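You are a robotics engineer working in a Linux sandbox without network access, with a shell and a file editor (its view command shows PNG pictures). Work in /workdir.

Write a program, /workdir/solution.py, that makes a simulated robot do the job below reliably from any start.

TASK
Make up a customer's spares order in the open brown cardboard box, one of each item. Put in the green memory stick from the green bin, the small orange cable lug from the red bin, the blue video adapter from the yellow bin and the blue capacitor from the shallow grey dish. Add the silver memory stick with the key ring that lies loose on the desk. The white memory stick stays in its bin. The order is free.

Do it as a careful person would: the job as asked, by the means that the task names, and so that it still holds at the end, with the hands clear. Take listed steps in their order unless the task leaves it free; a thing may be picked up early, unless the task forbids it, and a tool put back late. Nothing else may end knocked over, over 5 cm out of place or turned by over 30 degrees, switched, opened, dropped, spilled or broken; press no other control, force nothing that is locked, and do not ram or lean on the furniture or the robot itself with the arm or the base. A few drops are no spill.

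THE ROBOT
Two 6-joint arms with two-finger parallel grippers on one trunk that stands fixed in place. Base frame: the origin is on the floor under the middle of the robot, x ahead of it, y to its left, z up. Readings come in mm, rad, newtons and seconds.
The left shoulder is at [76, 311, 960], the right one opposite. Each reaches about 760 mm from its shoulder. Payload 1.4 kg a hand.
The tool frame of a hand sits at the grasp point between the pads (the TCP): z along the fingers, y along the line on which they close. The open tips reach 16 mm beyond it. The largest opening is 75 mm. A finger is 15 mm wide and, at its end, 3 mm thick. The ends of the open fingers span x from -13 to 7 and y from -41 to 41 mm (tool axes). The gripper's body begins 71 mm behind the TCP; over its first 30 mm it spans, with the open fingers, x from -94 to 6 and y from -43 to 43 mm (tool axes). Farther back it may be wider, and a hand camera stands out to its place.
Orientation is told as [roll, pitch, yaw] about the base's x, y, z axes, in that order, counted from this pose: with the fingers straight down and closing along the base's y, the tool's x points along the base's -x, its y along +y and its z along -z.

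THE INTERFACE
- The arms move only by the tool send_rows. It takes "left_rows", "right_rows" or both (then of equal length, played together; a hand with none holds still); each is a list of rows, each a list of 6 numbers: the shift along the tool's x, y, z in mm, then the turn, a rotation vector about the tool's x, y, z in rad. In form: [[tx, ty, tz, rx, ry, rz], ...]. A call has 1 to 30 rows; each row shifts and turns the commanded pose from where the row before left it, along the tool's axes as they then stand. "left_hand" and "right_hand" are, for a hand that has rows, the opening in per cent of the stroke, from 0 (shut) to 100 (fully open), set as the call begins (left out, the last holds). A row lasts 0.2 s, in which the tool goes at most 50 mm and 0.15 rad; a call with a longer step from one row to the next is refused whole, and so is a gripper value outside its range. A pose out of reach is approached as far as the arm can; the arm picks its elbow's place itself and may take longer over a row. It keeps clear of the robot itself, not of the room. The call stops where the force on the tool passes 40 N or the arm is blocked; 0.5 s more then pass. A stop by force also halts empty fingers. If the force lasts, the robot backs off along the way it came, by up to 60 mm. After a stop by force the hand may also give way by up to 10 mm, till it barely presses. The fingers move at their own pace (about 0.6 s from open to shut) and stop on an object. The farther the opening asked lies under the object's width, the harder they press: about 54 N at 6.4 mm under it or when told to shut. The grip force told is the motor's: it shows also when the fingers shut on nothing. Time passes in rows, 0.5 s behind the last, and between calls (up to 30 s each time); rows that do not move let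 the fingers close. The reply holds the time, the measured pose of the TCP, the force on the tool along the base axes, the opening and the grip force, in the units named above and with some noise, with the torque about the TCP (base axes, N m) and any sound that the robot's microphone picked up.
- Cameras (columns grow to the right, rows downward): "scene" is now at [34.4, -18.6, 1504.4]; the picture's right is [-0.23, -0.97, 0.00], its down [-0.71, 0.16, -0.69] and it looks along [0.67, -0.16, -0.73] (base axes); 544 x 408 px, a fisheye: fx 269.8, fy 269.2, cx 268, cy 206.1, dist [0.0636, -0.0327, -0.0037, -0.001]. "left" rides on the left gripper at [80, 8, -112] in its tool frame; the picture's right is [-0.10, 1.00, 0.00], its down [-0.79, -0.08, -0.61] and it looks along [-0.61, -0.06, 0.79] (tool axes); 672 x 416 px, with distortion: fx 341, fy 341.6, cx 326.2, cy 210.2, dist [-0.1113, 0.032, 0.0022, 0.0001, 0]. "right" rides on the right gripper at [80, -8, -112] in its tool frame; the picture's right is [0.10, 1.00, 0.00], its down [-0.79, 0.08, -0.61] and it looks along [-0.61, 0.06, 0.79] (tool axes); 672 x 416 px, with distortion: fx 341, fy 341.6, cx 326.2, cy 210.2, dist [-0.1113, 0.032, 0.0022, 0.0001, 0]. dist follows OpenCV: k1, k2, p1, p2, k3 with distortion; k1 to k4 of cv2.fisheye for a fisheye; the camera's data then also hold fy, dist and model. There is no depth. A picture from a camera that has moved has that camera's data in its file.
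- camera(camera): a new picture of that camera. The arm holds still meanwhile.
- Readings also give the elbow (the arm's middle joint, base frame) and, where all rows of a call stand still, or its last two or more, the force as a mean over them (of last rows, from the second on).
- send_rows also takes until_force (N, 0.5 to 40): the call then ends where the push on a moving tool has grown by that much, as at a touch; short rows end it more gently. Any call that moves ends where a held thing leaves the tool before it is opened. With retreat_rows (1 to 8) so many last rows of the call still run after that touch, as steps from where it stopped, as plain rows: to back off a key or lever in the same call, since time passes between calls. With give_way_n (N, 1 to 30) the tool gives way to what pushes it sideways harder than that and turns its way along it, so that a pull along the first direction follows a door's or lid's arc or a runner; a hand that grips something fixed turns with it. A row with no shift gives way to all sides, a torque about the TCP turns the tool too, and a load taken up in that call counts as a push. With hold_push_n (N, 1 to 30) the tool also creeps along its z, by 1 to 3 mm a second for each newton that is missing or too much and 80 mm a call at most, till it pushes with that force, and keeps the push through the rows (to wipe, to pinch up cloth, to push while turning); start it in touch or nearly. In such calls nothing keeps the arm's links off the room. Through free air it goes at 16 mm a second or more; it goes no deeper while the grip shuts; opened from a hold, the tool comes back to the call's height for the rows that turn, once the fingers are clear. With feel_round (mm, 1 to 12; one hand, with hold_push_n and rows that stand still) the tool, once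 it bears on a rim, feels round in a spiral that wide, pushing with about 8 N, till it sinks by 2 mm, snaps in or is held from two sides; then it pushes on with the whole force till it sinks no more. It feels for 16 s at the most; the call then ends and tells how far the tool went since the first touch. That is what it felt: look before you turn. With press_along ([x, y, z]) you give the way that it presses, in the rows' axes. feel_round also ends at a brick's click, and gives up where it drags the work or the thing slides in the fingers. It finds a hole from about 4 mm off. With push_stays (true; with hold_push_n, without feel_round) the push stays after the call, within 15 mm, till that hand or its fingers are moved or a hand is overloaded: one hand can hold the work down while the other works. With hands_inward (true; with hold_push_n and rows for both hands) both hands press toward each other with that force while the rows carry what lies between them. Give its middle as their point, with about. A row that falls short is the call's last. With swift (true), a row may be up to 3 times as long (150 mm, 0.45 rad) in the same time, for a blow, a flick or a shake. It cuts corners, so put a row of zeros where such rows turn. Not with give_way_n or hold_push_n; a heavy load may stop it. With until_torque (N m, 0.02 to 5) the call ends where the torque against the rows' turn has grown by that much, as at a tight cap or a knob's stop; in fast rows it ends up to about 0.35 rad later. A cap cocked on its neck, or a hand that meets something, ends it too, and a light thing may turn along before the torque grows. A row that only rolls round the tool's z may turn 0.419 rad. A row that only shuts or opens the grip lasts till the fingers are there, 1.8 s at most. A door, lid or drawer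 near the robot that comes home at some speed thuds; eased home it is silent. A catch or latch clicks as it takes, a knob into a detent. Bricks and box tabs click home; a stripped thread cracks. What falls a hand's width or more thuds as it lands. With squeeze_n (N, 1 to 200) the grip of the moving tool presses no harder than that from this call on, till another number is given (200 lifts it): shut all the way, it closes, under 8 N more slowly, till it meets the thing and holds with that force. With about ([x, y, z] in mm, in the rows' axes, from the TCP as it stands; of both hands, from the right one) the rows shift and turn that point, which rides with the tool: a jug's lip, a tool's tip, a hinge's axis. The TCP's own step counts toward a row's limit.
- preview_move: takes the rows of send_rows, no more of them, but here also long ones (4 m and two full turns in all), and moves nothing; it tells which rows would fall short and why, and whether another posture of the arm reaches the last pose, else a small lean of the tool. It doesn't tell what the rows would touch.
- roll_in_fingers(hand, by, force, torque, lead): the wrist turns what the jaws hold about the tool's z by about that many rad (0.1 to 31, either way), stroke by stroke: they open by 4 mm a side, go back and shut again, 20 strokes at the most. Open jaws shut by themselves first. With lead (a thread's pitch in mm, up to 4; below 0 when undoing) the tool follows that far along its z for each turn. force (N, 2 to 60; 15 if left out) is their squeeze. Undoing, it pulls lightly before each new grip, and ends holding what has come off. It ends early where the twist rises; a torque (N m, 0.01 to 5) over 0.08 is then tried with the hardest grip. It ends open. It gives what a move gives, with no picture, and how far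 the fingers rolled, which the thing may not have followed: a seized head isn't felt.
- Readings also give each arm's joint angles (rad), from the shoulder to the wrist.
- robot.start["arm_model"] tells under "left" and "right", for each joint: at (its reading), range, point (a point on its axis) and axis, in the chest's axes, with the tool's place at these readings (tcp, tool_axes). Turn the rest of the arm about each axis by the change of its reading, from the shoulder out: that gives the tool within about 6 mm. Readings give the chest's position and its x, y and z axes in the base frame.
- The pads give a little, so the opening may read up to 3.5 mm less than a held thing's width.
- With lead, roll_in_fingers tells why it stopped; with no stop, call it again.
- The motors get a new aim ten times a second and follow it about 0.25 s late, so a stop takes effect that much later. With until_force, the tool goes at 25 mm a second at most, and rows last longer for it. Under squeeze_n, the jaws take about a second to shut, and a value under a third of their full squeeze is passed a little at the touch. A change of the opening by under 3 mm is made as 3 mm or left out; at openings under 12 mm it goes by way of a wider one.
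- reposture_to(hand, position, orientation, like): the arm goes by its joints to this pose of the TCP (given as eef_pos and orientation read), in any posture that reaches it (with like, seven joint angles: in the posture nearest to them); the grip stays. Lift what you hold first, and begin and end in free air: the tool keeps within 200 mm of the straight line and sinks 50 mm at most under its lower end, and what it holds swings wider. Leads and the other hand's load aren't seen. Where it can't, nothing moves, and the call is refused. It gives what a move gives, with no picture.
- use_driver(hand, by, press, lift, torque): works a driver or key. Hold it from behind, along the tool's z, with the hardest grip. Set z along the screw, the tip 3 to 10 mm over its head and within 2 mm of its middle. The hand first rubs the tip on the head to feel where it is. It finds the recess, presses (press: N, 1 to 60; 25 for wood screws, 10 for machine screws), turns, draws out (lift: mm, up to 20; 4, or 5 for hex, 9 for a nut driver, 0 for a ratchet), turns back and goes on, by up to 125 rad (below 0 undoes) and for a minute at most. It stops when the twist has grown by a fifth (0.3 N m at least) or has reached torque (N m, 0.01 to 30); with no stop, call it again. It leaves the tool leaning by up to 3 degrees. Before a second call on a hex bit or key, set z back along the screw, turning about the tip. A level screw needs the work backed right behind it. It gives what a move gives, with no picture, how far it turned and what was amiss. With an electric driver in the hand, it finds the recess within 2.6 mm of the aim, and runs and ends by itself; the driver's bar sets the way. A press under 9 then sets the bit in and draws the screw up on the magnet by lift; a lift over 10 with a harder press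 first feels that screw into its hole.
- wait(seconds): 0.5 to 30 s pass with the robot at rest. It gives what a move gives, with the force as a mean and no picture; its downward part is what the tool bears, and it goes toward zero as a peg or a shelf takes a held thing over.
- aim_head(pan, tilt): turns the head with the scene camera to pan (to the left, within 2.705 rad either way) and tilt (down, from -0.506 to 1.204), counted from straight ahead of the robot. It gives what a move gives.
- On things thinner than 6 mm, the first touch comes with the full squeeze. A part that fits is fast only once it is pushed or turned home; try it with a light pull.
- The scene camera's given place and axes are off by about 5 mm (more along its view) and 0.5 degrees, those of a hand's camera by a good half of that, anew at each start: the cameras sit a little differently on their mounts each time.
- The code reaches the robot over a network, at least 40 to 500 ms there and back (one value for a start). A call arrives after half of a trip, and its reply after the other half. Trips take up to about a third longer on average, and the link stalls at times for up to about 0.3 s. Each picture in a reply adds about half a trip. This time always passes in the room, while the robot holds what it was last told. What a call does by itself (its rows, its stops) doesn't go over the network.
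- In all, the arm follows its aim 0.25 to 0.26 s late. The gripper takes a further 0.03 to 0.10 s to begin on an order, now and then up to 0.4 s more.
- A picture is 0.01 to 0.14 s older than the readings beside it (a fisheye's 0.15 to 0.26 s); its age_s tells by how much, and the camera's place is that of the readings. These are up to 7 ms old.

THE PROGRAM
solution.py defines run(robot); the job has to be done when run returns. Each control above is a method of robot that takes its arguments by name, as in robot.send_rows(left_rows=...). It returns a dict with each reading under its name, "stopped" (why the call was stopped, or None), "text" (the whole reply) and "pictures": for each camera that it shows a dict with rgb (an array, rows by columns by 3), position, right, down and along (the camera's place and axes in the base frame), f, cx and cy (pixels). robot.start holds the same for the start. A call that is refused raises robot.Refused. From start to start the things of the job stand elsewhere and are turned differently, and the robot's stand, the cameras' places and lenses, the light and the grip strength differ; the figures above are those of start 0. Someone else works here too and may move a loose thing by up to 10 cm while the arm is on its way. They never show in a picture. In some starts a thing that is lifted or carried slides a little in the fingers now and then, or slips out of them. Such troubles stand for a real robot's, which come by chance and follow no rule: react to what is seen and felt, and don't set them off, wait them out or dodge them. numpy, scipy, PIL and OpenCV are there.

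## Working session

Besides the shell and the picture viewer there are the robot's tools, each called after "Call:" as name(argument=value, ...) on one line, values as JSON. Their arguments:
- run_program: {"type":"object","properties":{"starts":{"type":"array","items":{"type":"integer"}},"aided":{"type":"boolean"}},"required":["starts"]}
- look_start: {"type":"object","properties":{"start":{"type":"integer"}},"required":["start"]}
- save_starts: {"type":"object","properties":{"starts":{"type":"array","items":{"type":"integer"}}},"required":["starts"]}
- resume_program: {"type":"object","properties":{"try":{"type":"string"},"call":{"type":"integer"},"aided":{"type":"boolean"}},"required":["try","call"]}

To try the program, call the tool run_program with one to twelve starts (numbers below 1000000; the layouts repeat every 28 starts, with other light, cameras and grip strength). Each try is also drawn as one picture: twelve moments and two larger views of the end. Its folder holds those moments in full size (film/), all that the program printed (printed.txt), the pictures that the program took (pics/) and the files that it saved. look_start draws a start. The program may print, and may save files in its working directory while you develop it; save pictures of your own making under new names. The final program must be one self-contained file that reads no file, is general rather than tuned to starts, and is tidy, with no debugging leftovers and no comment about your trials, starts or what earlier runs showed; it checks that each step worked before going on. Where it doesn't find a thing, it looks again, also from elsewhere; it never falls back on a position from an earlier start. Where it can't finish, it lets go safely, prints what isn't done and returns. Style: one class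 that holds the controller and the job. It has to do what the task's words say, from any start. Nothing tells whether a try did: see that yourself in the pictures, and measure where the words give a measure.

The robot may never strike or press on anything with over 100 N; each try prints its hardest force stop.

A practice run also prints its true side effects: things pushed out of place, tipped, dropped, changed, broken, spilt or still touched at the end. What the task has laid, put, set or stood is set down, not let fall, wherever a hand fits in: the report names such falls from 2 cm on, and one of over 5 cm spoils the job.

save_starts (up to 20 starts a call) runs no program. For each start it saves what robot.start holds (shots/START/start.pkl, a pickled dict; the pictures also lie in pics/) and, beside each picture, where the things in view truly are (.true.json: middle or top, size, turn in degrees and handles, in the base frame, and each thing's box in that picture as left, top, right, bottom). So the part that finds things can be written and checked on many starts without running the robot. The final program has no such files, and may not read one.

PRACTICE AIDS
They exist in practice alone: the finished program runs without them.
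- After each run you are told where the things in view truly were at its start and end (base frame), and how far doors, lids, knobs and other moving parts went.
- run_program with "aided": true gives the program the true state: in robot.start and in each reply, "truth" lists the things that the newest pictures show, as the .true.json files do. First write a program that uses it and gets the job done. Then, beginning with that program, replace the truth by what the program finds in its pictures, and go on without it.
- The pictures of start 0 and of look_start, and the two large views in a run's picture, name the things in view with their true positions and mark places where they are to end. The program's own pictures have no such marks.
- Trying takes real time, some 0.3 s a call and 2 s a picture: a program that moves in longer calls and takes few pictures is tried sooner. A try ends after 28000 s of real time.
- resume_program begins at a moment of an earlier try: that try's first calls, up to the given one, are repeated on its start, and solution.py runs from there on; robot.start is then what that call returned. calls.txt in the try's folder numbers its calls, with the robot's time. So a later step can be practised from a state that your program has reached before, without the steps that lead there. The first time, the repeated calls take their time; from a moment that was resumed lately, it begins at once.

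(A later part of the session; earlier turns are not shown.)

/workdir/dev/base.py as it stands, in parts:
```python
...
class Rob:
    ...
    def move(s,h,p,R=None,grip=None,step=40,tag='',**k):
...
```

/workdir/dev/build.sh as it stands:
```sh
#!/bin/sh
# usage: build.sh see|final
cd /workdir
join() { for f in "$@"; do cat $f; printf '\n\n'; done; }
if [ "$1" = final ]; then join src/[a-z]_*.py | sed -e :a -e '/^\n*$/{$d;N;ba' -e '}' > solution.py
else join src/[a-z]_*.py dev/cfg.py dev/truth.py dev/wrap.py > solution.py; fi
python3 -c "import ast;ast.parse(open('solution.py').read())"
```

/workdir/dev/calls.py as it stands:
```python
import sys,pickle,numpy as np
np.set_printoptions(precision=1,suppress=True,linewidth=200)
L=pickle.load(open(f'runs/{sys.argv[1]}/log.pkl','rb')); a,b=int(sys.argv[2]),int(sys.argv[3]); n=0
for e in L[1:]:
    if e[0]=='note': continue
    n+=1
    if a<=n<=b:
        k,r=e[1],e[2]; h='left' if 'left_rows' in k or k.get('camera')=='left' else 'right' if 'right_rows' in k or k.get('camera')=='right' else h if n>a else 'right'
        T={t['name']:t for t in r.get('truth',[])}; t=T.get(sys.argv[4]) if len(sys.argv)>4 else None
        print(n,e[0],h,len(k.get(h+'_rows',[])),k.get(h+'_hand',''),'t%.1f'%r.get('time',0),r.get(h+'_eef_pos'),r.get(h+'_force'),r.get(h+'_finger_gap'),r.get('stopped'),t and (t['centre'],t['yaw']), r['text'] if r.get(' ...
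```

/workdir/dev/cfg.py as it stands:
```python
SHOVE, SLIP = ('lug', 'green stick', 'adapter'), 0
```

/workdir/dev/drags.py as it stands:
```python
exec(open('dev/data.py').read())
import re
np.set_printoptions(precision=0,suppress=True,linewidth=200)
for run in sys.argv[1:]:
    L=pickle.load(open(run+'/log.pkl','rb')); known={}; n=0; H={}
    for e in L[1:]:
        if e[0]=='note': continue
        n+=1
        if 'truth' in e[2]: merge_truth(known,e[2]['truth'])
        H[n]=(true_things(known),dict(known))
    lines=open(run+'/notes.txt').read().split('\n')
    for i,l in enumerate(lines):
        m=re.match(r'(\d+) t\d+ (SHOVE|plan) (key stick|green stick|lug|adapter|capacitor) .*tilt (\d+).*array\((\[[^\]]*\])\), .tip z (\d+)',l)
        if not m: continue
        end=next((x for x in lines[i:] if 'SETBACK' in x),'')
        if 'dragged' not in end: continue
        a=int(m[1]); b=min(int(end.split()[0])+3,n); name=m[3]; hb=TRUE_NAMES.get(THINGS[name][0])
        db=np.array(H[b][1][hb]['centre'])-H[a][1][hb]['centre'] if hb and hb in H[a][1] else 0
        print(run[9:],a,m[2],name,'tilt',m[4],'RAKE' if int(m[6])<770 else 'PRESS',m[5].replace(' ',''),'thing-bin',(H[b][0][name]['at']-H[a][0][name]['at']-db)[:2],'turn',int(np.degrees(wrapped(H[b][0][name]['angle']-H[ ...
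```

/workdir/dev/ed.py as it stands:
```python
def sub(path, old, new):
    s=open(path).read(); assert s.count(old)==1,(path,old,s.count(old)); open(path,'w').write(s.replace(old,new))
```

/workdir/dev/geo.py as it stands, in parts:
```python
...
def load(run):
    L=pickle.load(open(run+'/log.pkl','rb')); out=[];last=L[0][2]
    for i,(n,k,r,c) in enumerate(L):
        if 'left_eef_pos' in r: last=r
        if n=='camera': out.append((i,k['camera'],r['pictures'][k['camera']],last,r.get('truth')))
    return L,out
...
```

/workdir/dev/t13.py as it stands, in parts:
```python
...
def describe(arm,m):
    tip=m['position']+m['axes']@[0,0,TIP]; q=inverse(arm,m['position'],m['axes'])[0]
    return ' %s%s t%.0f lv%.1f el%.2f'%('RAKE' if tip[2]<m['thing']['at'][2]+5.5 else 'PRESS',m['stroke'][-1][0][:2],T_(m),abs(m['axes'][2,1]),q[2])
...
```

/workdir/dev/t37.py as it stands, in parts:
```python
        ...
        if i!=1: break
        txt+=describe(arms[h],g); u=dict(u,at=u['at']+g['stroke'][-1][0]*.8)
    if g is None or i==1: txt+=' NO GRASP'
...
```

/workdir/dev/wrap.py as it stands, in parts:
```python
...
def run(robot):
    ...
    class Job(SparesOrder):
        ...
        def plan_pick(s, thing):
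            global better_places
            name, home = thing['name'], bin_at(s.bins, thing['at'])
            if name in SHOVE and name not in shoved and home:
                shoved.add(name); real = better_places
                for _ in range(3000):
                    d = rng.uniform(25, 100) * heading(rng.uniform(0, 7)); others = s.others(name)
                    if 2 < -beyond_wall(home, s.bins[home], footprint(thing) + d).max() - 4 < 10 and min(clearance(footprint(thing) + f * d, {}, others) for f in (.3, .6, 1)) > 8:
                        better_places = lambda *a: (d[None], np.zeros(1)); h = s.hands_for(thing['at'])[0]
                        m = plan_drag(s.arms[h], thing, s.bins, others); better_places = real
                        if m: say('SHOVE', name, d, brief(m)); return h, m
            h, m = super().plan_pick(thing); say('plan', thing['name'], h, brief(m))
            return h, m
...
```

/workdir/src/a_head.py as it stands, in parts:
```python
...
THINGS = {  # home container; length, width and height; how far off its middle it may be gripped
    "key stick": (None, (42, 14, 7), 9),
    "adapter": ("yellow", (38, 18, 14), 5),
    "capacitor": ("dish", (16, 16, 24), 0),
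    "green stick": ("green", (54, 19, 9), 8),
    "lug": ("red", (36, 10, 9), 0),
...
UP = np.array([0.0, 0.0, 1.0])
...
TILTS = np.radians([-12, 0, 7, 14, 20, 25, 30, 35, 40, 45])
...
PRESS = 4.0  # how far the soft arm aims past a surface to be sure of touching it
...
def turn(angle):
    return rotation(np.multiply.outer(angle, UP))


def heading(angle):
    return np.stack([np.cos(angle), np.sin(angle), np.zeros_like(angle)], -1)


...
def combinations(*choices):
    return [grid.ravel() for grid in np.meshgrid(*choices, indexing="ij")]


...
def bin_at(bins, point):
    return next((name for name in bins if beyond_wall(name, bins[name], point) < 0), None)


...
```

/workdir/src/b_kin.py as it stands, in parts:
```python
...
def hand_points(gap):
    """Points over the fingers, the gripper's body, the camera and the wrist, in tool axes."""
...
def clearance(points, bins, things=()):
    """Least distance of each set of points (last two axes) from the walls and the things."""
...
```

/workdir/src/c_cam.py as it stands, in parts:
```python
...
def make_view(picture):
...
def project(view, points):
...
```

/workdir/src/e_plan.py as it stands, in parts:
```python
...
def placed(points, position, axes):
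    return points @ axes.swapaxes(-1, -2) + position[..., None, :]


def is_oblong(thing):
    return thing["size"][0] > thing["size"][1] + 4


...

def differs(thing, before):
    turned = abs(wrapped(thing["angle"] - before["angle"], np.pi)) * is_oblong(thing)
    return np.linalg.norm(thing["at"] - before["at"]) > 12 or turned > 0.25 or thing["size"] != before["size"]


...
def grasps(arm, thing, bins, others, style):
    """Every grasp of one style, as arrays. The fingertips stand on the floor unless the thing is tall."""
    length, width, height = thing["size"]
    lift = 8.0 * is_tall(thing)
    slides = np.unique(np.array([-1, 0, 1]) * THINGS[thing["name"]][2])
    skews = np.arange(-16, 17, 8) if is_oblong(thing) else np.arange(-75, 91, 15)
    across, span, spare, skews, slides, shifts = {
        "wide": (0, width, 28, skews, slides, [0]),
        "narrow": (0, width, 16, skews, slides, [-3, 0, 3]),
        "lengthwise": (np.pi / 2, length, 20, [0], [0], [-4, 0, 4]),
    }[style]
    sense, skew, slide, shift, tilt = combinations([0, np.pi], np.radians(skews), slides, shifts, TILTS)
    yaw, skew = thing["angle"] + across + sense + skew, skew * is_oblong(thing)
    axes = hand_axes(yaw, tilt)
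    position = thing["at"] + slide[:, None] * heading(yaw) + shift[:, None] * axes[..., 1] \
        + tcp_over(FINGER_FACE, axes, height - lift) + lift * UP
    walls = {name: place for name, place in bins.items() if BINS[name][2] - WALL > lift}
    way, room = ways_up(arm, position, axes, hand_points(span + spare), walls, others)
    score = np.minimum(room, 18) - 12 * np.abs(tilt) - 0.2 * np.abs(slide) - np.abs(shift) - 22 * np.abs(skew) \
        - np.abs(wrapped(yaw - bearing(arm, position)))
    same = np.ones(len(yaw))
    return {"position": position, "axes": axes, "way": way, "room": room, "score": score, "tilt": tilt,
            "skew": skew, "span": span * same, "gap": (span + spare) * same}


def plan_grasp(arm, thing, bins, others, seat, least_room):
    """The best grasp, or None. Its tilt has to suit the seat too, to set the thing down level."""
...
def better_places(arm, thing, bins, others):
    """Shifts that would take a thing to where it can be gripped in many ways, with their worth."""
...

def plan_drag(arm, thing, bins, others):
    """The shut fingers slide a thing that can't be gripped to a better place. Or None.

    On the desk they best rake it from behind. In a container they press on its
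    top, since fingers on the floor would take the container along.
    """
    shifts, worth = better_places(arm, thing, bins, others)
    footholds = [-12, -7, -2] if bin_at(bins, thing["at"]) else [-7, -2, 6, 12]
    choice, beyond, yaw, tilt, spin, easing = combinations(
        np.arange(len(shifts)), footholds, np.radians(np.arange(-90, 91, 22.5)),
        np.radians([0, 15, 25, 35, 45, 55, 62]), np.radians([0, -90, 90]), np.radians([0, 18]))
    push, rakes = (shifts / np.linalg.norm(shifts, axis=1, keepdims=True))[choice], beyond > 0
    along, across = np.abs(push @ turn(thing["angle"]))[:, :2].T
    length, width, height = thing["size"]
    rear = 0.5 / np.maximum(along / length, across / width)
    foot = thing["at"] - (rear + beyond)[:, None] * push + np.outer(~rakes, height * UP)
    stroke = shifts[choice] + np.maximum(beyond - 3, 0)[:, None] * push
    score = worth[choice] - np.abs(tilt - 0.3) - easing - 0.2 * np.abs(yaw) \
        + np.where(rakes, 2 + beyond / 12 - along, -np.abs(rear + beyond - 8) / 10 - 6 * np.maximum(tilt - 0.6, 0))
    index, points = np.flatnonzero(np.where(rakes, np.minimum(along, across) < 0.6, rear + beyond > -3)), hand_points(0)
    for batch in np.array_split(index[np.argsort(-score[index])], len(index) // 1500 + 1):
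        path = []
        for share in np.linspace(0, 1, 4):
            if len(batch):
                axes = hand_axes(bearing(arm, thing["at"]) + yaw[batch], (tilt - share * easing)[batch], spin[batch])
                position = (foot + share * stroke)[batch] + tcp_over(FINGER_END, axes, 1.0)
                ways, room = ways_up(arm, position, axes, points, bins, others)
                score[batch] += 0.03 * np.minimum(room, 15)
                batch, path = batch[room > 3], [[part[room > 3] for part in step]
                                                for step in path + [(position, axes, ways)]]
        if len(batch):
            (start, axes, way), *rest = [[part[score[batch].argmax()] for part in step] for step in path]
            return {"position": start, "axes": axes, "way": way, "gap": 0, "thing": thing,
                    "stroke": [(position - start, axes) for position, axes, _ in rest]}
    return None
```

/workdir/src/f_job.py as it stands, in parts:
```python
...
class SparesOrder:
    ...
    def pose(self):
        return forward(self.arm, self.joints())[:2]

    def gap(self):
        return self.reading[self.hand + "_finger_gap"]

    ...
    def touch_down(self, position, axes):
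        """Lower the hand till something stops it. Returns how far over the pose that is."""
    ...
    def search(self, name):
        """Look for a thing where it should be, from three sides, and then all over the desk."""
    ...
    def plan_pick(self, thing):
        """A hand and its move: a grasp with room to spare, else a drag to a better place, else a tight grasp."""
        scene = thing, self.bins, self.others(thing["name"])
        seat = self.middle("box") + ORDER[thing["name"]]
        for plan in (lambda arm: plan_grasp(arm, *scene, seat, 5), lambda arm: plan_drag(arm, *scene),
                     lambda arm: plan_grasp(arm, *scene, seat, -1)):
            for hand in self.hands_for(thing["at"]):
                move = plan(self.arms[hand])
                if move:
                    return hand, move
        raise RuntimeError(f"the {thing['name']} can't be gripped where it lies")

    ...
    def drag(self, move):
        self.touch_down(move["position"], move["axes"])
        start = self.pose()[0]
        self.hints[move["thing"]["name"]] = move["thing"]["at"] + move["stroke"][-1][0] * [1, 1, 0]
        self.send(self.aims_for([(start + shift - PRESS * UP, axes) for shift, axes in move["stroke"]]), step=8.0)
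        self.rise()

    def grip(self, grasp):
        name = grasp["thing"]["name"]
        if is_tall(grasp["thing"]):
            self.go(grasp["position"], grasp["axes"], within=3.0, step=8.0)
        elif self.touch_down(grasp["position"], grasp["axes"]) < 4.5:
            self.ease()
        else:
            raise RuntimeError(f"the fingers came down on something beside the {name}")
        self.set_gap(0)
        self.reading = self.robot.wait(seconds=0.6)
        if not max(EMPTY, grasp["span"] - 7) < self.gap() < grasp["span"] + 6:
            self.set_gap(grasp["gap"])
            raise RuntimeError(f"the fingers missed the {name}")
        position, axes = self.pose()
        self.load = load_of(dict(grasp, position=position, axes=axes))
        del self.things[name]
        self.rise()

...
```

Call:
run_program(starts=[59,65,70,74], aided=true)

```text
start 59: the program ran to its end; ended at 391 s after 234 calls; force stops 0; side effects: none; picture: runs/018_start59/film.png
truly, at the start (base frame, mm): memory stick middle [440.0, 327.0, 768.0], turned 180.0 degrees; shipping box middle [470.0, 130.0, 795.0], turned 180.0 degrees; cable lug middle [620.0, 320.0, 769.0], turned -178.0 degrees; video adapter middle [430.0, -37.0, 771.0], turned 180.0 degrees; capacitor middle [430.0, -155.0, 776.0], turned 180.0 degrees; keyring memory stick middle [584.0, -191.0, 763.0], turned -58.0 degrees; untested bin middle [430.0, -40.0, 780.0], turned 180.0 degrees; parts dish middle [430.0, -155.0, 766.0], turned 180.0 degrees; memory stick middle [440.0, 407.0, 768.0], turned 180.0 degrees; passed bin middle [440.0, 340.0, 785.0], turned 180.0 degrees
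truly, at the end (base frame, mm): memory stick middle [428.0, 169.0, 768.0], turned 41.0 degrees; shipping box middle [468.0, 129.0, 795.0], turned -180.0 degrees; cable lug middle [511.0, 161.0, 769.0], turned 107.0 degrees; video adapter middle [427.0, 102.0, 771.0], turned 168.0 degrees; capacitor middle [392.0, 129.0, 776.0], turned -102.0 degrees; keyring memory stick middle [512.0, 103.0, 767.0], turned -78.0 degrees; memory stick middle [440.0, 407.0, 768.0], turned 180.0 degrees; passed bin middle [440.0, 340.0, 785.0], turned 180.0 degrees; parts dish middle [430.0, -155.0, 766.0], turned 180.0 degrees; failed bin middle [620.0, 350.0, 785.0], turned 180.0 degrees; aluminium laptop middle [600.0, -580.0, 770.0], turned -90.0 degrees
truly, parts that move: aluminium laptop power button slides from 0 (shut) to 2 (open) mm: -0 at the start, -0 to -0 on the way, -0 at the end
65 the adapter isn't where it was
149 the green stick dragged
200 the lug dragged
The order is complete.
calls 234 time 391 cpu 70

start 65: the program ran to its end; ended at 811 s after 443 calls; force stops 1, the hardest at 41 N; side effects: none; picture: runs/018_start65/film.png
truly, at the start (base frame, mm): memory stick middle [440.0, 227.0, 768.0], turned 180.0 degrees; shipping box middle [470.0, 30.0, 795.0], turned 180.0 degrees; cable lug middle [620.0, 220.0, 769.0], turned -178.0 degrees; video adapter middle [430.0, -137.0, 771.0], turned 180.0 degrees; capacitor middle [430.0, -255.0, 776.0], turned 180.0 degrees; keyring memory stick middle [650.0, -139.0, 763.0], turned -83.0 degrees; untested bin middle [430.0, -140.0, 780.0], turned 180.0 degrees; passed bin middle [440.0, 240.0, 785.0], turned 180.0 degrees; parts dish middle [430.0, -255.0, 766.0], turned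 180.0 degrees; memory stick middle [440.0, 307.0, 768.0], turned 180.0 degrees; failed bin middle [620.0, 250.0, 785.0], turned 180.0 degrees
truly, at the end (base frame, mm): memory stick middle [371.0, 85.0, 768.0], turned 47.0 degrees; shipping box middle [429.0, 43.0, 795.0], turned 180.0 degrees; cable lug middle [474.0, 86.0, 769.0], turned 166.0 degrees; video adapter middle [430.0, 29.0, 775.0], turned -40.0 degrees; capacitor middle [362.0, 5.0, 776.0], turned -134.0 degrees; keyring memory stick middle [446.0, 17.0, 767.0], turned -71.0 degrees; memory stick middle [440.0, 310.0, 768.0], turned 180.0 degrees; parts dish middle [430.0, -255.0, 766.0], turned 180.0 degrees; passed bin middle [440.0, 244.0, 785.0], turned 180.0 degrees; untested bin middle [426.0, -118.0, 780.0], turned -175.0 degrees
truly, parts that move: aluminium laptop power button slides from 0 (shut) to 2 (open) mm: -0 at the start, -0 to -0 on the way, -0 at the end
62 the adapter dragged
92 the right arm stopped: stopped in row 3 (right hand): the force on the tool passed its lim
98 a container isn't where it was
117 the adapter isn't where it was
150 the right arm stopped: stopped in row 4 (right hand): the arm was blocked (hand on somethi
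156 a container isn't where it was
196 the right arm stopped: stopped in row 5 (right hand): the arm was blocked (hand on somethi
201 a container isn't where it was
292 the green stick dragged
312 a container isn't where it was
379 the lug dragged
404 the lug dragged
The order is complete.
calls 443 time 810 cpu 108

start 70: the program ran to its end; ended at 340 s after 212 calls; force stops 0; side effects: none; picture: runs/018_start70/film.png
truly, at the start (base frame, mm): memory stick middle [390.0, 277.0, 768.0], turned 180.0 degrees; shipping box middle [420.0, 80.0, 795.0], turned 180.0 degrees; cable lug middle [570.0, 270.0, 769.0], turned -178.0 degrees; video adapter middle [380.0, -87.0, 771.0], turned 180.0 degrees; capacitor middle [380.0, -205.0, 776.0], turned 180.0 degrees; keyring memory stick middle [552.0, -269.0, 763.0], turned -66.0 degrees; untested bin middle [380.0, -90.0, 780.0], turned 180.0 degrees; parts dish middle [380.0, -205.0, 766.0], turned 180.0 degrees; passed bin middle [390.0, 290.0, 785.0], turned 180.0 degrees; memory stick middle [390.0, 357.0, 768.0], turned 180.0 degrees; failed bin middle [570.0, 300.0, 785.0], turned 180.0 degrees
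truly, at the end (base frame, mm): memory stick middle [367.0, 123.0, 768.0], turned 49.0 degrees; shipping box middle [420.0, 80.0, 795.0], turned 180.0 degrees; cable lug middle [469.0, 122.0, 769.0], turned 118.0 degrees; video adapter middle [391.0, 53.0, 771.0], turned 146.0 degrees; capacitor middle [343.0, 50.0, 776.0], turned 164.0 degrees; keyring memory stick middle [457.0, 43.0, 767.0], turned -80.0 degrees; memory stick middle [390.0, 357.0, 768.0], turned 180.0 degrees; passed bin middle [390.0, 290.0, 785.0], turned 180.0 degrees; parts dish middle [380.0, -205.0, 766.0], turned 180.0 degrees; failed bin middle [571.0, 300.0, 785.0], turned -180.0 degrees; aluminium laptop middle [550.0, -630.0, 770.0], turned -90.0 degrees; untested bin middle [380.0, -90.0, 780.0], turned 180.0 degrees
truly, parts that move: aluminium laptop lid turns from 0 (shut) to 112 (open) degrees: 118.3 at the start, 118.3 to 118.3 on the way, 118.3 at the end; aluminium laptop power button slides from 0 (shut) to 2 (open) mm: -0 at the start, -0 to -0 on the way, -0 at the end
50 the adapter isn't where it was
126 the green stick dragged
174 the lug dragged
The order is complete.
calls 212 time 340 cpu 54

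start 74: the program ran to its end; ended at 366 s after 233 calls; force stops 0; side effects: passed bin was pushed out of place; picture: runs/018_start74/film.png
truly, at the start (base frame, mm): memory stick middle [440.0, 327.0, 768.0], turned -180.0 degrees; shipping box middle [470.0, 130.0, 795.0], turned -180.0 degrees; video adapter middle [430.0, -37.0, 771.0], turned -180.0 degrees; capacitor middle [430.0, -155.0, 776.0], turned -180.0 degrees; keyring memory stick middle [698.0, -112.0, 763.0], turned 76.0 degrees; parts dish middle [430.0, -155.0, 766.0], turned -180.0 degrees; untested bin middle [430.0, -40.0, 780.0], turned -180.0 degrees; memory stick middle [440.0, 407.0, 768.0], turned 180.0 degrees; passed bin middle [440.0, 340.0, 785.0], turned -180.0 degrees; aluminium laptop middle [600.0, -580.0, 770.0], turned -90.0 degrees
truly, at the end (base frame, mm): memory stick middle [474.0, 169.0, 768.0], turned -156.0 degrees; shipping box middle [471.0, 127.0, 795.0], turned -179.0 degrees; cable lug middle [522.0, 170.0, 769.0], turned 114.0 degrees; video adapter middle [428.0, 148.0, 771.0], turned 112.0 degrees; capacitor middle [394.0, 84.0, 776.0], turned 155.0 degrees; keyring memory stick middle [484.0, 108.0, 767.0], turned 85.0 degrees; memory stick middle [386.0, 388.0, 768.0], turned -179.0 degrees; passed bin middle [387.0, 321.0, 785.0], turned -179.0 degrees; parts dish middle [430.0, -155.0, 766.0], turned -180.0 degrees; aluminium laptop middle [600.0, -580.0, 770.0], turned -90.0 degrees; failed bin middle [621.0, 350.0, 785.0], turned -180.0 degrees
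truly, parts that move: aluminium laptop power button slides from 0 (shut) to 2 (open) mm: -0 at the start, -0 to -0 on the way, -0 at the end
54 the adapter dragged
132 the green stick dragged
136 a container isn't where it was
190 the lug dragged
The order is complete.
calls 233 time 366 cpu 66
```

```bash
cd /workdir; awk '$1>=48 && $1<=100' runs/018_start65/notes.txt | cut -c1-200; python3 dev/drags.py runs/018_*
```

```text
48 t79 fit right 158 0.93 [-0.1  0.4  0.4] [-0.   0.1 -0.1] tips [-3.2  0.   3.5] {}
48 t79 spot key stick r40 L0.41 [546.4   8.7 764. ] 0 box -1  err [-2.9  1.1  0. ] -3
48 t79 spot adapter r0 L0.00 [531.4   5.7 764. ] -6 box   err [ 96.6 142.3   0. ] 83
48 t79 spot capacitor r0 L0.11 [525.4   7.1 764. ] 245 box   err [ 89.7 261.8   0. ] 65
48 t79 spot green stick r0 L0.00 [552.4   5.7 764. ] -6 box   err [ 106.4 -220.6    0. ] 83
48 t79 spot lug r0 L0.00 [525.4   0.2 764. ] 294 box   err [ -99.9 -220.7    0. ] -67
48 t79 spot white stick r0 L0.45 [542.    8.7 764. ] 0 box   err [  96.2 -297.6    0. ] 89
50 t84 fit right 210 0.95 [ 1.8  2.5 -0. ] [ 0.1  0.3 -0.2] tips [-3.5  0.   3.5] {}
50 t84 spot adapter r150 L1.12 [ 435.8 -136.9  764. ] 87 yellow   err [ 0.6 -0.7  0. ] -1
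50 t84 SHOVE adapter [63.1  9.6  0. ] (array([ 427.5, -138.5,  794.2]), 'tilt 15', {'gap': 0.0}, (array([63.1,  9.6,  0. ]), 'tip z 779'))
52 t92 fit right 255 0.90 [-0.8 -1.5  1.9] [-0.4  0.  -0.3] tips [-3.5  0.   3.5] {}
52 t92 spot adapter r15 L1.10 [ 435.3 -137.8  764. ] 268 yellow   err [ 0.1 -1.4  0. ] 0
54 t96    go 2 z849 [-0.2 -0.1  1.7] [-0.  -0.  -0.1] lag [1.  1.1 4.5] [0.2, -0.3, 0.8] 0.0
55 t96 fit right 214 0.85 [-0.3  0.8  0.4] [ 0.  -0.2  0.1] tips [-3.5  0.   3.5] {'green': (29, 51)}
55 t96 spot adapter r15 L1.12 [ 434.3 -137.8  764. ] 88 yellow   err [-0.9 -1.1  0. ] -1
56 t98    go 1 z824 [-0.5  0.4 -0.3] [-0.2 -0.2  0.4] lag [0.5 1.7 4.3] [-0.3, 0.0, 2.8] 0.0
57 t98 fit right 181 0.85 [-0.   0.5 -0.1] [-0.  0.  0.] tips [-3.5  0.   3.5] {'dish': (11, 19)}
57 t98 spot adapter r15 L1.12 [ 434.3 -138.3  764. ] 90 yellow   err [-0.9 -1.5  0. ] 0
59 t103    touch [ 2.1  1.7 -0.4] lag [ 3.   4.6 12.2] [-4.8, -2.5, 5.5]
61 t107    go 1 z828 [ -5.3  -3.4 -22.1] [-0.8  2.6  0.2] lag [-1.5 -0.2 -6.5] [3.1, 1.8, -1.2] 0.0
62 t108    go 1 z886 [-1.1 -1.8 -2.1] [0.4 0.6 0.2] lag [-2.5 -1.4 -7.9] [-0.4, -1.5, -2.2] 0.0
62 t108 SETBACK the adapter had to be dragged before it could be gripped
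64 t113 fit right 188 0.89 [-0.4 -0.6 -2.2] [ 0.2 -0.2  0.2] tips [-3.5  0.   3.5] {}
64 t113 spot adapter r150 L1.10 [ 499.3 -132.2  764. ] 88 yellow   err [-1.3 -2.4  0. ] 1
64 t113 plan adapter right (array([ 499.3, -134.1,  780. ]), 'tilt 0', {'room': 9.4, 'score': 26.8, 'skew': 0.0, 'gap': 46.0}, '')
66 t120 fit right 105 0.77 [-1.3 -1.5 -0.2] [-0.  -0.1 -0.4] tips [-3.2  0.   3.5] {'box': (19, 39)}
66 t120 spot adapter r15 L1.05 [ 499.3 -131.1  764. ] 90 yellow   err [-1.7 -1.4  0. ] 3
67 t122    go 1 z835 [0.4 0.4 4.1] [ 0.  -0.1 -0.1] lag [ 1.5 -0.9  7. ] [0.0, -0.1, 2.3] 45.0
68 t122 fit right 119 0.79 [ 0.9 -0.7  0.2] [ 0.1  0.  -0.1] tips [-3.2  0.   3.5] {'box': (16, 33)}
68 t122 spot adapter r15 L1.07 [ 498.8 -131.1  764. ] 86 yellow   err [-2.2 -1.3  0. ] 0
69 t125    go 1 z810 [ 1.   0.2 -1. ] [-0.   0.1  1. ] lag [ 2.5 -0.1  6.5] [1.7, 0.3, 1.9] 45.0
71 t128    retake 89 0.69
72 t128 fit right 91 0.71 [-0.2  0.3  0.1] [-0.  -0.1  0. ] tips [-3.2  0.   3.5] {'box': (10, 32)}
72 t128 spot adapter r15 L1.08 [ 498.8 -132.2  764. ] 266 yellow   err [-2.2 -2.4  0. ] 0
74 t132    touch [0.1 1.9 4.4] lag [ 3.7  2.3 25.5] [-1.5, -1.9, 9.5]
76 t140    gap 0 21.6
78 t143    go 1 z821 [ -2.5  -2.1 -17.8] [-0.6  1.1 -0.1] lag [ -2.3  -2.3 -15.8] [0.5, -0.2, -3.9] 22.0
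79 t145    go 1 z892 [3.  0.9 3.2] [ 0.1 -0.1 -0. ] lag [  0.9  -1.1 -12. ] [-6.8, -3.3, -4.7] 22.0
79 t145 plan release (array([420.6, -10.2, 785.8]), 'tilt 0', {'score': 19.6}, '')
82 t150    retake 90 0.46
83 t150 fit right 98 0.50 [ 0.6 -0.1 -1.2] [-0.3  0.  -0.1] tips [-3.2  0.   3.5] {'yellow': (0, 41)}
84 t153    go 1 z851 [-0.  -0.4  6.7] [ 0.4 -0.7  0. ] lag [ 3.  -1.2 -3. ] [6.6, 3.8, 2.2] 21.6
86 t155    retake 101 0.53
87 t155 fit right 100 0.53 [ 0.1 -1.2 -0.4] [-0.2 -0.1 -0. ] tips [-3.2  0.   3.5] {'yellow': (0, 36)}
92 t165 SETBACK the right arm stopped: stopped in row 3 (right hand): the force on the tool passed its limit at 41 N (the readings are from after the stop); the commanded pose is now the measured one
94 t168    go 2 z893 [ 3.1 -0.1 -4. ] [-0.2 -1.   0. ] lag [ 11.2   6.5 -18.7] [1.8, 0.6, -2.6] 24.1
97 t173    retake 63 0.41
98 t173 fit right 60 0.40 [-2.4  2.4  0.1] [0.2 0.3 0.5] tips [-3.2  0.   3.5] {'red': (17, 31), 'yellow': (7, 62)}
98 t173 SETBACK a container isn't where it was
start59 135 SHOVE green stick tilt 15 PRESS [-58.4,-17.7,0.] thing-bin [-38. -13.] turn 0 bin [0. 0. 0.]
start59 187 SHOVE lug tilt 15 PRESS [-55.6,28.5,0.] thing-bin [-58.  25.] turn 0 bin [0. 0. 0.]
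start65 50 SHOVE adapter tilt 15 PRESS [63.1,9.6,0.] thing-bin [65.  7.] turn -3 bin [1. 0. 0.]
start65 280 SHOVE green stick tilt 15 PRESS [-63.5,30.3,0.] thing-bin [-42.  21.] turn 0 bin [0. 0. 0.]
start65 361 SHOVE lug tilt 15 PRESS [-52.1,-41.5,0.] thing-bin [-58. -36.] turn -6 bin [0. 0. 0.]
start65 391 plan lug tilt 15 PRESS [31.8,31.8,0.] thing-bin [33. 18.] turn 2 bin [0. 0. 0.]
start70 114 SHOVE green stick tilt 15 PRESS [-65.8,9.3,0.] thing-bin [-45.   4.] turn -3 bin [0. 0. 0.]
start70 156 SHOVE lug tilt 15 PRESS [41.4,-54.8,0.] thing-bin [ 30. -39.] turn 0 bin [0. 0. 0.]
start74 41 SHOVE adapter tilt 15 PRESS [-1.4,-29.3,0.] thing-bin [ 10. -18.] turn 0 bin [0. 0. 0.]
start74 118 SHOVE green stick tilt 15 PRESS [-63.,-24.9,0.] thing-bin [-28.  -1.] turn -1 bin [-53. -19.   0.]
start74 172 SHOVE lug tilt 15 PRESS [-53.6,-40.5,0.] thing-bin [-54. -33.] turn 4 bin [0. 0. 0.]
```

```bash
cd /workdir; awk '$1>=118 && $1<=136' runs/018_start74/notes.txt | cut -c1-200; python3 dev/calls.py 018_start74 124 133 "passed bin"
```

```text
118 t192 fit left 84 0.99 [0.5 1.8 0.6] [-0.2  0.   0.1] tips [-5.2  3.   0.5] {}
118 t192 spot white stick r130 L1.01 [443.2 413.  764. ] 90 green   err [-0.4  0.2  0. ] 0
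118 t192 spot green stick r150 L1.02 [444.7 332.  764. ] 90 green   err [ 0.7 -0.8  0. ] 0
118 t192 SHOVE green stick [-63.  -24.9   0. ] (array([454. , 335.2, 790. ]), 'tilt 15', {'gap': 0.0}, (array([-63. , -24.9,   0. ]), 'tip z 775'))
120 t197 fit left 160 0.96 [-0.4  0.3 -0.6] [ 0.   0.3 -0.1] tips [-5.2  3.   0.5] {}
120 t197 spot green stick r15 L0.90 [444.7 332.5 764. ] 88 green   err [ 0.8 -0.6  0. ] -1
121 t199    go 1 z845 [ 2.5 -0.3  7.7] [ 0.  -0.9  0.1] lag [1.2 0.9 5.2] [0.6, 0.5, 1.0] 0.0
122 t199 fit left 150 0.98 [-0.2  0.4  0.4] [-0.  -0.   0.1] tips [-5.2  3.   0.5] {}
122 t199 spot green stick r15 L0.96 [445.7 333.9 764. ] 88 green   err [1.7 0.7 0. ] -1
123 t201    go 1 z815 [-0.5 -0.5 -0.9] [ 0.  -0.1 -0.4] lag [0.5 0.3 4.3] [-1.4, -0.4, 0.7] 0.0
124 t201 fit left 132 0.99 [-0.5 -0.7  0.4] [ 0.1 -0.  -0. ] tips [-5.2  3.   0.5] {}
124 t201 spot green stick r15 L0.95 [442.7 334.4 764. ] 91 green   err [-1.3  1.1  0. ] 1
128 t206    touch [-0.6 -0.2 -8.5] lag [ 6.2 -1.4 12.2] [-2.2, -1.5, 5.2]
131 t211    go 2 z816 [-5.8 -0.5 -5.4] [-0.3  1.1  0.2] lag [-5.7 -0.1 -4.6] [-0.8, -0.6, -1.0] 0.0
132 t212    go 1 z888 [ 4.3 -0.6  1. ] [-0.2 -0.5 -0.1] lag [-1.6 -0.4 -3.2] [4.8, -0.3, -0.8] 0.0
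132 t212 SETBACK the green stick had to be dragged before it could be gripped
135 t216    retake 51 0.29
136 t216 fit left 50 0.29 [ 0.9  0.4 -0. ] [ 0.1 -0.1  0.1] tips [-5.2  3.   0.5] {'green': (1, 104)}
136 t216 SETBACK a container isn't where it was
124 camera left 0  t0.0 None None None None ([440.0, 340.0, 785.0], -180.0) 
125 send_rows left 5  t202.9 [453.3, 330.8, 790.3] [0.0, -0.6, 4.1] 0.0 None ([440.0, 340.0, 785.0], -180.0) 
126 send_rows left 1  t203.7 [454.3, 331.2, 785.9] [-1.9, 0.0, 2.3] 0.0 None ([440.0, 340.0, 785.0], -180.0) 
127 send_rows left 2  t204.7 [448.6, 330.8, 781.5] [0.0, -0.7, 3.7] 0.0 None ([440.0, 340.0, 785.0], 180.0) 
128 send_rows left 1  t205.5 [448.6, 331.0, 781.2] [-2.2, -1.5, 5.2] 0.0 None ([440.0, 340.0, 785.0], -180.0) 
129 send_rows left 9  t207.9 [413.8, 310.5, 781.3] [4.7, 2.1, 5.4] 0.0 None ([408.0, 323.0, 785.0], -178.0) 
130 send_rows left 4  t209.3 [370.9, 307.2, 798.3] [-0.2, 0.2, -1.5] 0.0 None ([387.0, 321.0, 785.0], -179.0) 
131 send_rows left 4  t210.7 [398.1, 308.8, 810.4] [-0.8, -0.6, -1.0] 0.0 None ([387.0, 321.0, 785.0], -179.0) 
132 send_rows left 4  t212.1 [389.5, 307.8, 889.7] [4.8, -0.3, -0.8] 0.0 None ([387.0, 321.0, 785.0], -179.0) 
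133 send_rows left 5 100.0 t213.7 [379.1, 304.4, 886.4] [-5.3, 0.5, -0.7] 74.6 None ([387.0, 321.0, 785.0], -179.0) 
```

```bash
cd /workdir; python3 - <<'E'
import glob,re,collections
D=collections.defaultdict(list)
for f in sorted(glob.glob('runs/01[4-8]_*/notes.txt')):
    for l in open(f):
        m=re.search(r' plan (.+?) (left|right) .*gap.: ([\d.]+)',l)
        if m: cur=(m[1],m[3])
        m=re.search(r'  gap 0 ([\d.]+)',l)
        if m: D[cur].append(float(m[1]))
for k in sorted(D): print(k,sorted(D[k]))
E
```

```text
('adapter', '34.0') [17.3, 17.4, 17.4]
('adapter', '46.0') [13.7, 17.3, 17.3, 17.4, 17.4, 17.4, 17.4, 17.4, 17.4, 17.4, 17.5, 17.5, 17.5, 17.5, 17.6, 17.6, 21.6, 22.0]
('adapter', '58.0') [38.0, 38.0, 42.5]
('capacitor', '44.0') [14.7, 14.8, 14.8, 14.8, 14.8, 14.8, 14.9, 14.9, 15.0, 15.0, 15.0, 15.0, 15.0, 15.0, 15.0, 15.0, 15.0, 15.1, 15.1, 15.1, 15.1, 15.1]
('green stick', '47.0') [18.2, 18.3, 18.4, 18.4, 18.4, 18.4, 18.4, 18.4, 18.4, 18.4, 18.4, 18.4, 18.4, 18.5, 18.5, 18.5, 18.5, 18.5, 18.5, 18.5, 18.5, 18.5]
('key stick', '42.0') [12.9, 13.0, 13.0, 13.0, 13.0, 13.0, 13.1, 13.1, 13.1, 13.2, 13.2, 13.3, 13.3, 13.3, 13.3, 13.3, 13.3, 13.3, 13.3, 17.5]
('lug', '26.0') [9.4, 9.6, 9.6, 9.8, 9.9]
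('lug', '38.0') [9.4, 9.4, 9.4, 9.4, 9.5, 9.5, 9.5, 9.6, 9.6, 9.6, 9.6, 9.6, 9.7, 9.7, 9.9, 10.2]
```

```bash
cd /workdir; cat > /tmp/p3.py <<'E'
import sys; sys.path.insert(0,'dev')
from ed import sub
s=open('src/e_plan.py').read()
a=s.index('    shifts, worth = better_places(arm, thing, bins, others)\n'); b=s.index('    for batch in np.array_split(index[np.argsort(-score[index])], len(index) // 1500')
s=s[:a]+'''    shifts, worth = better_places(arm, thing, bins, others)
    footholds = [(0, slide) for slide in slides(thing)] + ([] if bin_at(bins, thing["at"]) else [(6, 0), (12, 0)])
    choice, hold, yaw, tilt, spin, easing = combinations(
        np.arange(len(shifts)), range(len(footholds)), np.radians(np.arange(-90, 91, 22.5)),
        np.radians([0, 15, 25, 35, 45, 55, 62]), np.radians([0, -90, 90]), np.radians([0, 18]))
    behind, slide = np.array(footholds)[hold].T
    push, rakes = (shifts / np.linalg.norm(shifts, axis=1, keepdims=True))[choice], behind > 0
    along, across = np.abs(push @ turn(thing["angle"]))[:, :2].T
    length, width, height = thing["size"]
    rear = 0.5 / np.maximum(along / length, across / width)
    foot = thing["at"] + np.where(rakes[:, None], -(rear + behind)[:, None] * push,
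                                  np.outer(slide, heading(thing["angle"])) + height * UP)
    stroke = shifts[choice] + np.maximum(behind - 3, 0)[:, None] * push
    score = worth[choice] - np.abs(tilt - 0.3) - easing - 0.2 * np.abs(yaw) \\
        + np.where(rakes, 2 + behind / 12 - along, -np.abs(slide) / 15 - 6 * np.maximum(tilt - 0.6, 0))
    index, points = np.flatnonzero(~rakes | (np.minimum(along, across) < 0.6)), hand_points(0)
'''+s[b:]
open('src/e_plan.py','w').write(s)
sub('src/e_plan.py','''def differs(''','''def slides(thing):
    return np.unique(np.array([-1, 0, 1]) * THINGS[thing["name"]][2])


def differs(''')
sub('src/e_plan.py','''    slides = np.unique(np.array([-1, 0, 1]) * THINGS[thing["name"]][2])
    skews''','''    skews''')
sub('src/e_plan.py','''    across, span, spare, skews, slides, shifts = {
        "wide": (0, width, 28, skews, slides, [0]),
        "narrow": (0, width, 16, skews, slides, [-3, 0, 3]),
        "lengthwise": (np.pi / 2, length, 20, [0], [0], [-4, 0, 4]),
    }[style]
    sense, skew, slide, shift, tilt = combinations([0, np.pi], np.radians(skews), slides, shifts, TILTS)
''','''    across, span, spare, *choices = {
        "wide": (0, width, 28, skews, slides(thing), [0]),
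        "narrow": (0, width, 16, skews, slides(thing), [-3, 0, 3]),
        "lengthwise": (np.pi / 2, length, 20, [0], [0], [-4, 0, 4]),
    }[style]
    sense, skew, slide, shift, tilt = combinations([0, np.pi], *choices, TILTS)
''')
sub('src/e_plan.py','skews = np.arange(-16, 17, 8) if is_oblong(thing) else np.arange(-75, 91, 15)','skews = np.radians(np.arange(-16, 17, 8) if is_oblong(thing) else np.arange(-75, 91, 15))')
sub('src/e_plan.py','''    score = np.minimum(room, 18) - 12''','''    shutting = np.vstack([hand_points(gap) for gap in np.arange(span + 6, span + spare - 3, 5.0)])
    room[clearance(placed(shutting[shutting[:, 2] > -30], position, axes), walls, others) < 0] = -np.inf
    score = np.minimum(room, 18) - 12''')
sub('src/f_job.py','''grasp["span"] + 6:''','''grasp["span"] + 2.5:''')
sub('src/f_job.py','''        self.touch_down(move["position"], move["axes"])
        start = self.pose()[0]
''','''        if self.touch_down(move["position"], move["axes"]) < -5 and bin_at(self.bins, move["thing"]["at"]):
            raise RuntimeError(f"the fingers came down beside the {move['thing']['name']}")
        start = self.pose()[0]
''')
E
python3 /tmp/p3.py; export OMP_NUM_THREADS=1; (python3 dev/t37.py 3 200 adapter,lug > /tmp/a.txt &) ; python3 dev/t37.py 4 200 "green stick,adapter,capacitor" > /tmp/b.txt; sleep 15; cat /tmp/a.txt /tmp/b.txt > /tmp/c.txt; wc -l /tmp/c.txt; for n in adapt lug green capac; do echo $n $(grep -c " $n " /tmp/c.txt) press $(grep " $n " /tmp/c.txt | grep -c PRESS) twice $(grep " $n " /tmp/c.txt | grep -c "PRESS.*PRESS"); done; grep -E "TIGHT|NO GRASP" /tmp/c.txt | cut -c1-150
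```

```text
224 /tmp/c.txt
adapt 106 press 6 twice 0
lug 57 press 20 twice 1
green 30 press 4 twice 0
capac 31 press 0 twice 0
21 [470 130] lug   far13 right6: NO GRASP
```

```bash
cd /workdir; grep -h "spot lug" runs/01[4-6]_*/notes.txt | grep " red " | python3 -c "
import sys,re,collections
c=collections.Counter()
for l in sys.stdin:
    m=re.search(r'L([\d.]+) \[.*?\] (-?\d+) red',l)
    if m and float(m[1])>.55: c[(round(int(m[2])/90)*90%360, float(m[1])>.8)]+=1
print(c)"; grep -n "spot lug" runs/018_start59/notes.txt | head -8 | cut -c1-150
```

```text
Counter({(0, True): 40, (180, True): 5, (0, False): 4})
56:69 t115 spot lug r0 L0.16 [465.5 -78.  764. ] 90 yellow   err [-156.9 -395.1    0. ] 87
64:71 t121 spot lug r0 L0.66 [493.1 -69.9 764. ] 311 yellow   err [-129.2 -386.9    0. ] -50
128:132 t224 spot lug r0 L0.01 [402.2 137.5 764. ] 69 box   err [-215.2 -179.5    0. ] 67
152:151 t256 spot lug r0 L0.00 [460.1 408.4 764. ] -6 green   err [-156.8   89.7    0. ] -8
183:187 t312 spot lug r150 L1.23 [618.8 318.5 764. ] 1 red   err [0.6 0.1 0. ] 0
186:189 t318 spot lug r15 L1.26 [619.7 317.6 764. ] 181 red   err [-0.9 -0.4  0. ] 0
189:191 t321 spot lug r15 L1.23 [620.2 318.5 764. ] 180 red   err [-0.4  0.4  0. ] -1
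192:194 t324 spot lug r15 L1.22 [619.7 319.5 764. ] 181 red   err [-0.8  1.3  0. ] 0
```

```bash
cd /workdir; python3 - <<'E'
import pickle,numpy as np,cv2,glob
exec(''.join(open(f).read() for f in sorted(glob.glob('src/[a-e]*.py'))))
L=pickle.load(open('runs/018_start59/log.pkl','rb')); n=0; ims=[]
for e in L[1:]:
    if e[0]!='note':
        n+=1
        if e[0]=='camera': pic=e[2]['pictures'][e[1]['camera']]
        continue
    if e[1]=='fit': v=dict(make_view(pic),**e[2][1]['view'])
    if e[1]=='spot' and e[2][0]=='lug' and e[2][3] and e[2][3]['likeness']>.9 and n>186:
        p=np.int32(project(v,e[2][3]['at'])); im=np.uint8(pic['rgb'])[...,::-1]; im=cv2.copyMakeBorder(im,60,60,60,60,0)
        ims.append(cv2.resize(im[p[1]:p[1]+120,p[0]:p[0]+120],None,fx=2.5,fy=2.5,interpolation=cv2.INTER_CUBIC))
ims=ims[:8]; ims+= [ims[0]*0]*(8-len(ims))
cv2.imwrite('view/m.png',np.vstack([np.hstack(ims[:4]),np.hstack(ims[4:])]))
E
```

```text
(no output)
```

View /workdir/view/m.png

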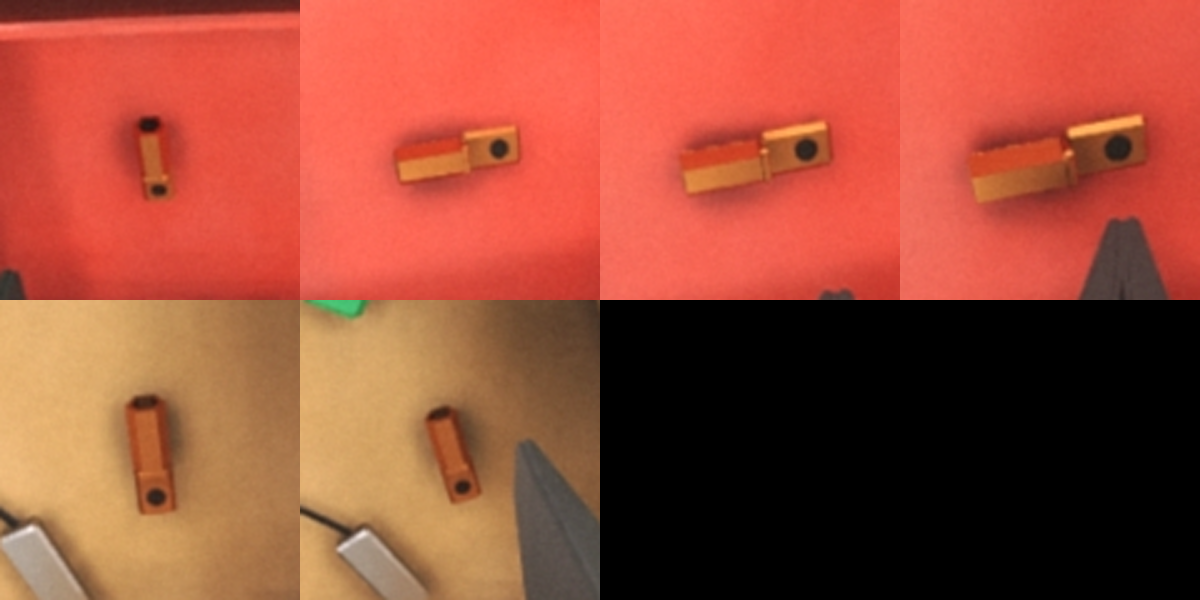

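```bash
cd /workdir; cat > /tmp/p4.py <<'E'
import sys; sys.path.insert(0,'dev')
from ed import sub
sub('src/e_plan.py','def plan_drag(arm, thing, bins, others):','def plan_drag(arm, thing, bins, others, least_room):')
sub('src/e_plan.py','''                batch, path = batch[room > 3], [[part[room > 3] for part in step]
                                                for step in path + [(position, axes, ways)]]
''','''                free = room > least_room
                batch, path = batch[free], [[part[free] for part in step] for step in path + [(position, axes, ways)]]
''')
sub('src/f_job.py','''a grasp with room to spare, else a drag to a better place, else a tight grasp."""''','''a grasp with room to spare, else a drag to a better place, else either without room."""''')
sub('src/f_job.py','''lambda arm: plan_drag(arm, *scene),
                     lambda arm: plan_grasp(arm, *scene, seat, -1)):''','''lambda arm: plan_drag(arm, *scene, 3),
                     lambda arm: plan_grasp(arm, *scene, seat, -1), lambda arm: plan_drag(arm, *scene, -2)):''')
sub('dev/wrap.py','plan_drag(s.arms[h], thing, s.bins, others)','plan_drag(s.arms[h], thing, s.bins, others, 3)')
E
python3 /tmp/p4.py; cat dev/t13.py
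```

```text
import sys,time,pickle,glob
exec(''.join(open(f).read() for f in sorted(glob.glob('src/[a-e]*.py'))+['dev/truth.py']))
import geo,tr
np.set_printoptions(precision=0,suppress=True,linewidth=200)
T_=lambda m:np.degrees(np.arccos(-m['axes'][2,2]))
def scene(s):
    st=pickle.load(open(f'shots/{s}/start.pkl','rb')); T=tr.truth_of(s); bins=geo.true_bins(T); things=true_things(T)
    for n,rel,a in(('adapter',(-40,-167),np.pi/2),('capacitor',(-40,-285),0.),('lug',(150,190),0.),('green stick',(-30,197),np.pi/2),('white stick',(-30,277),np.pi/2)):
        things[n]={'name':n,'at':np.r_[bins['box'][:2]+rel,764],'angle':a,'size':THINGS[n][1]}
    return {h:make_arm(st,h) for h in HANDS},bins,things
def pick(arms,thing,bins,others,seat):
    hs=sorted(HANDS,key=lambda h:np.linalg.norm(thing['at']-arms[h]['points'][0]))
    for i,plan in enumerate((lambda a:plan_grasp(a,thing,bins,others,seat,5),lambda a:plan_drag(a,thing,bins,others),lambda a:plan_grasp(a,thing,bins,others,seat,-1))):
        for h in hs:
            m=plan(arms[h])
            if m: return h,m,i
    return None,None,3
def describe(arm,m):
    tip=m['position']+m['axes']@[0,0,TIP]; q=inverse(arm,m['position'],m['axes'])[0]
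    return ' %s%s t%.0f lv%.1f el%.2f'%('RAKE' if tip[2]<m['thing']['at'][2]+5.5 else 'PRESS',m['stroke'][-1][0][:2],T_(m),abs(m['axes'][2,1]),q[2])
if __name__=='__main__':
  for s in map(int,sys.argv[1:]):
    arms,bins,things=scene(s)
    txt='%2d %s'%(s,bins['box'][:2]); t=time.time()
    for name in ORDER:
        others=[v for k,v in things.items() if k!=name]
        seat=np.r_[bins['box'][:2],764]+ORDER[name]
        for k in range(4):
            h,g,i=pick(arms,things[name],bins,others,seat)
            if i!=1: break
            txt+=describe(arms[h],g)
            things[name]=dict(things[name],at=things[name]['at']+g['stroke'][-1][0]*[.93,.93,0])
        if g is None or i==1: txt+=' NO GRASP '+name; continue
        load=load_of(g); r=plan_release(arms[h],load,bins,others,seat)
        txt+=' |%s%s t%.0f s%.0f r%.0f'%(name[:3],h[0].upper(),T_(g),np.degrees(g['skew']),g['room'])
        if r is None: txt+=' NO RELEASE'; continue
        things[name]=released(load,r['position'],r['axes'],bins)
        txt+='>t%.0f'%T_(r)
    print(txt.replace('. ',' ').replace('.]',']'),'%.0fs'%(time.time()-t),flush=True)
```

```bash
cd /workdir; python3 - <<'E'
import sys; sys.path.insert(0,'dev')
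from ed import sub
sub('dev/t13.py','lambda a:plan_drag(a,thing,bins,others),lambda a:plan_grasp(a,thing,bins,others,seat,-1))','lambda a:plan_drag(a,thing,bins,others,3),lambda a:plan_grasp(a,thing,bins,others,seat,-1),lambda a:plan_drag(a,thing,bins,others,-2))')
sub('dev/t13.py','return None,None,3','return None,None,4')
sub('dev/t13.py','if i!=1: break','if i not in(1,3): break')
sub('dev/t37.py','if i!=1: break','if i not in(1,3): break')
sub('dev/t37.py','txt+=describe(arms[h],g);','txt+=describe(arms[h],g)+"TIGHTDRAG"*(i==3);')
E
export OMP_NUM_THREADS=1; (python3 dev/t37.py 3 330 adapter,lug > /tmp/a.txt &) ; python3 dev/t13.py 0 1 2 6 10 12 13 15 20 21 26 27 | cut -c1-220; sleep 100; grep -E "TIGHT|NO GRASP" /tmp/a.txt | cut -c1-150; wc -l /tmp/a.txt
```

```text
 0 [520  80] |keyR t35 s0 r25>t42 |adaR t20 s0 r25>t20 |capR t30 s0 r25>t30 |greL t7 s0 r25>t7 |lugL t35 s0 r22>t35 13s
 1 [470  80] RAKE[-147  -61] t45 lv0.7 el1.08 |keyR t25 s0 r17>t25 |adaR t14 s0 r25>t14 |capR t0 s0 r22>t0 |greL t0 s0 r23>t0 |lugL t25 s0 r25>t25 14s
 2 [420 130] RAKE[-91 -91] t45 lv0.7 el0.86 |keyR t35 s8 r21>t35 |adaR t14 s0 r25>t14 |capR t20 s0 r25>t20 |greL t0 s0 r25>t0 |lugL t14 s0 r25>t14 14s
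 6 [420  80] RAKE[-147  -61] t35 lv0.6 el0.86 |keyR t14 s0 r24>t14 |adaR t0 s0 r19>t0 |capR t0 s0 r22>t0 |greL t0 s0 r23>t0 |lugL t14 s0 r25>t14 15s
10 [470 130] RAKE[ -49 -119] t45 lv0.7 el0.71 |keyR t35 s16 r18>t35 |adaR t25 s0 r25>t25 |capR t14 s0 r25>t14 |greL t0 s0 r25>t0 |lugL t25 s0 r25>t25 16s
12 [470  30] RAKE[-147  -61] t35 lv0.6 el0.76 |keyR t14 s0 r19>t14 |adaR t0 s0 r19>t0 |capR t0 s0 r25>t0 |greL t0 s0 r23>t0 |lugL t25 s0 r24>t25 17s
13 [470 130] RAKE[-159    0] t35 lv0.6 el0.78 |keyR t40 s0 r18>t47 |adaR t20 s0 r25>t20 |capR t30 s0 r25>t30 |greL t0 s0 r25>t0 |lugL t25 s0 r25>t25 18s
15 [520 130] RAKE[ -61 -147] t35 lv0.6 el0.80 |keyR t30 s0 r19>t52 |adaR t30 s0 r25>t30 |capR t25 s0 r25>t21 |greL t0 s0 r25>t0 |lugL t35 s0 r22>t35 18s
20 [520  80] RAKE[-112 -112] t45 lv0.7 el0.81 |keyR t25 s0 r19>t25 |adaR t25 s0 r25>t25 |capR t14 s0 r25>t14 |greL t14 s0 r25>t14 |lugL t40 s0 r21>t40 15s
21 [470 130] RAKE[-112 -112] t45 lv0.7 el0.70 |keyR t25 s16 r15>t40 |adaR t20 s0 r25>t20 |capR t20 s0 r25>t16 |greL t0 s0 r25>t0 |lugL t25 s0 r25>t25 14s
26 [470 130] RAKE[ -61 -147] t45 lv0.7 el1.03 |keyR t30 s0 r25>t45 |adaR t20 s0 r25>t20 |capR t30 s0 r25>t30 |greL t0 s0 r25>t0 |lugL t25 s0 r25>t25 18s
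27 [470  30] RAKE[   0 -123] t35 lv0.6 el0.92 |keyR t30 s0 r12>t30 |adaR t7 s0 r25>t7 |capR t0 s0 r25>t0 |greL t0 s0 r23>t0 |lugL t25 s0 r23>t25 15s
21 [470 130] lug   far13 right6: PRESS[-32  32] t25 lv0.4 el0.89TIGHTDRAG L gap38 t25 r7
149 /tmp/a.txt
```

```bash
cd /workdir; echo "SHOVE, SLIP = (), 0.45" > dev/cfg.py; sh dev/build.sh see
```

```text
(no output)
```

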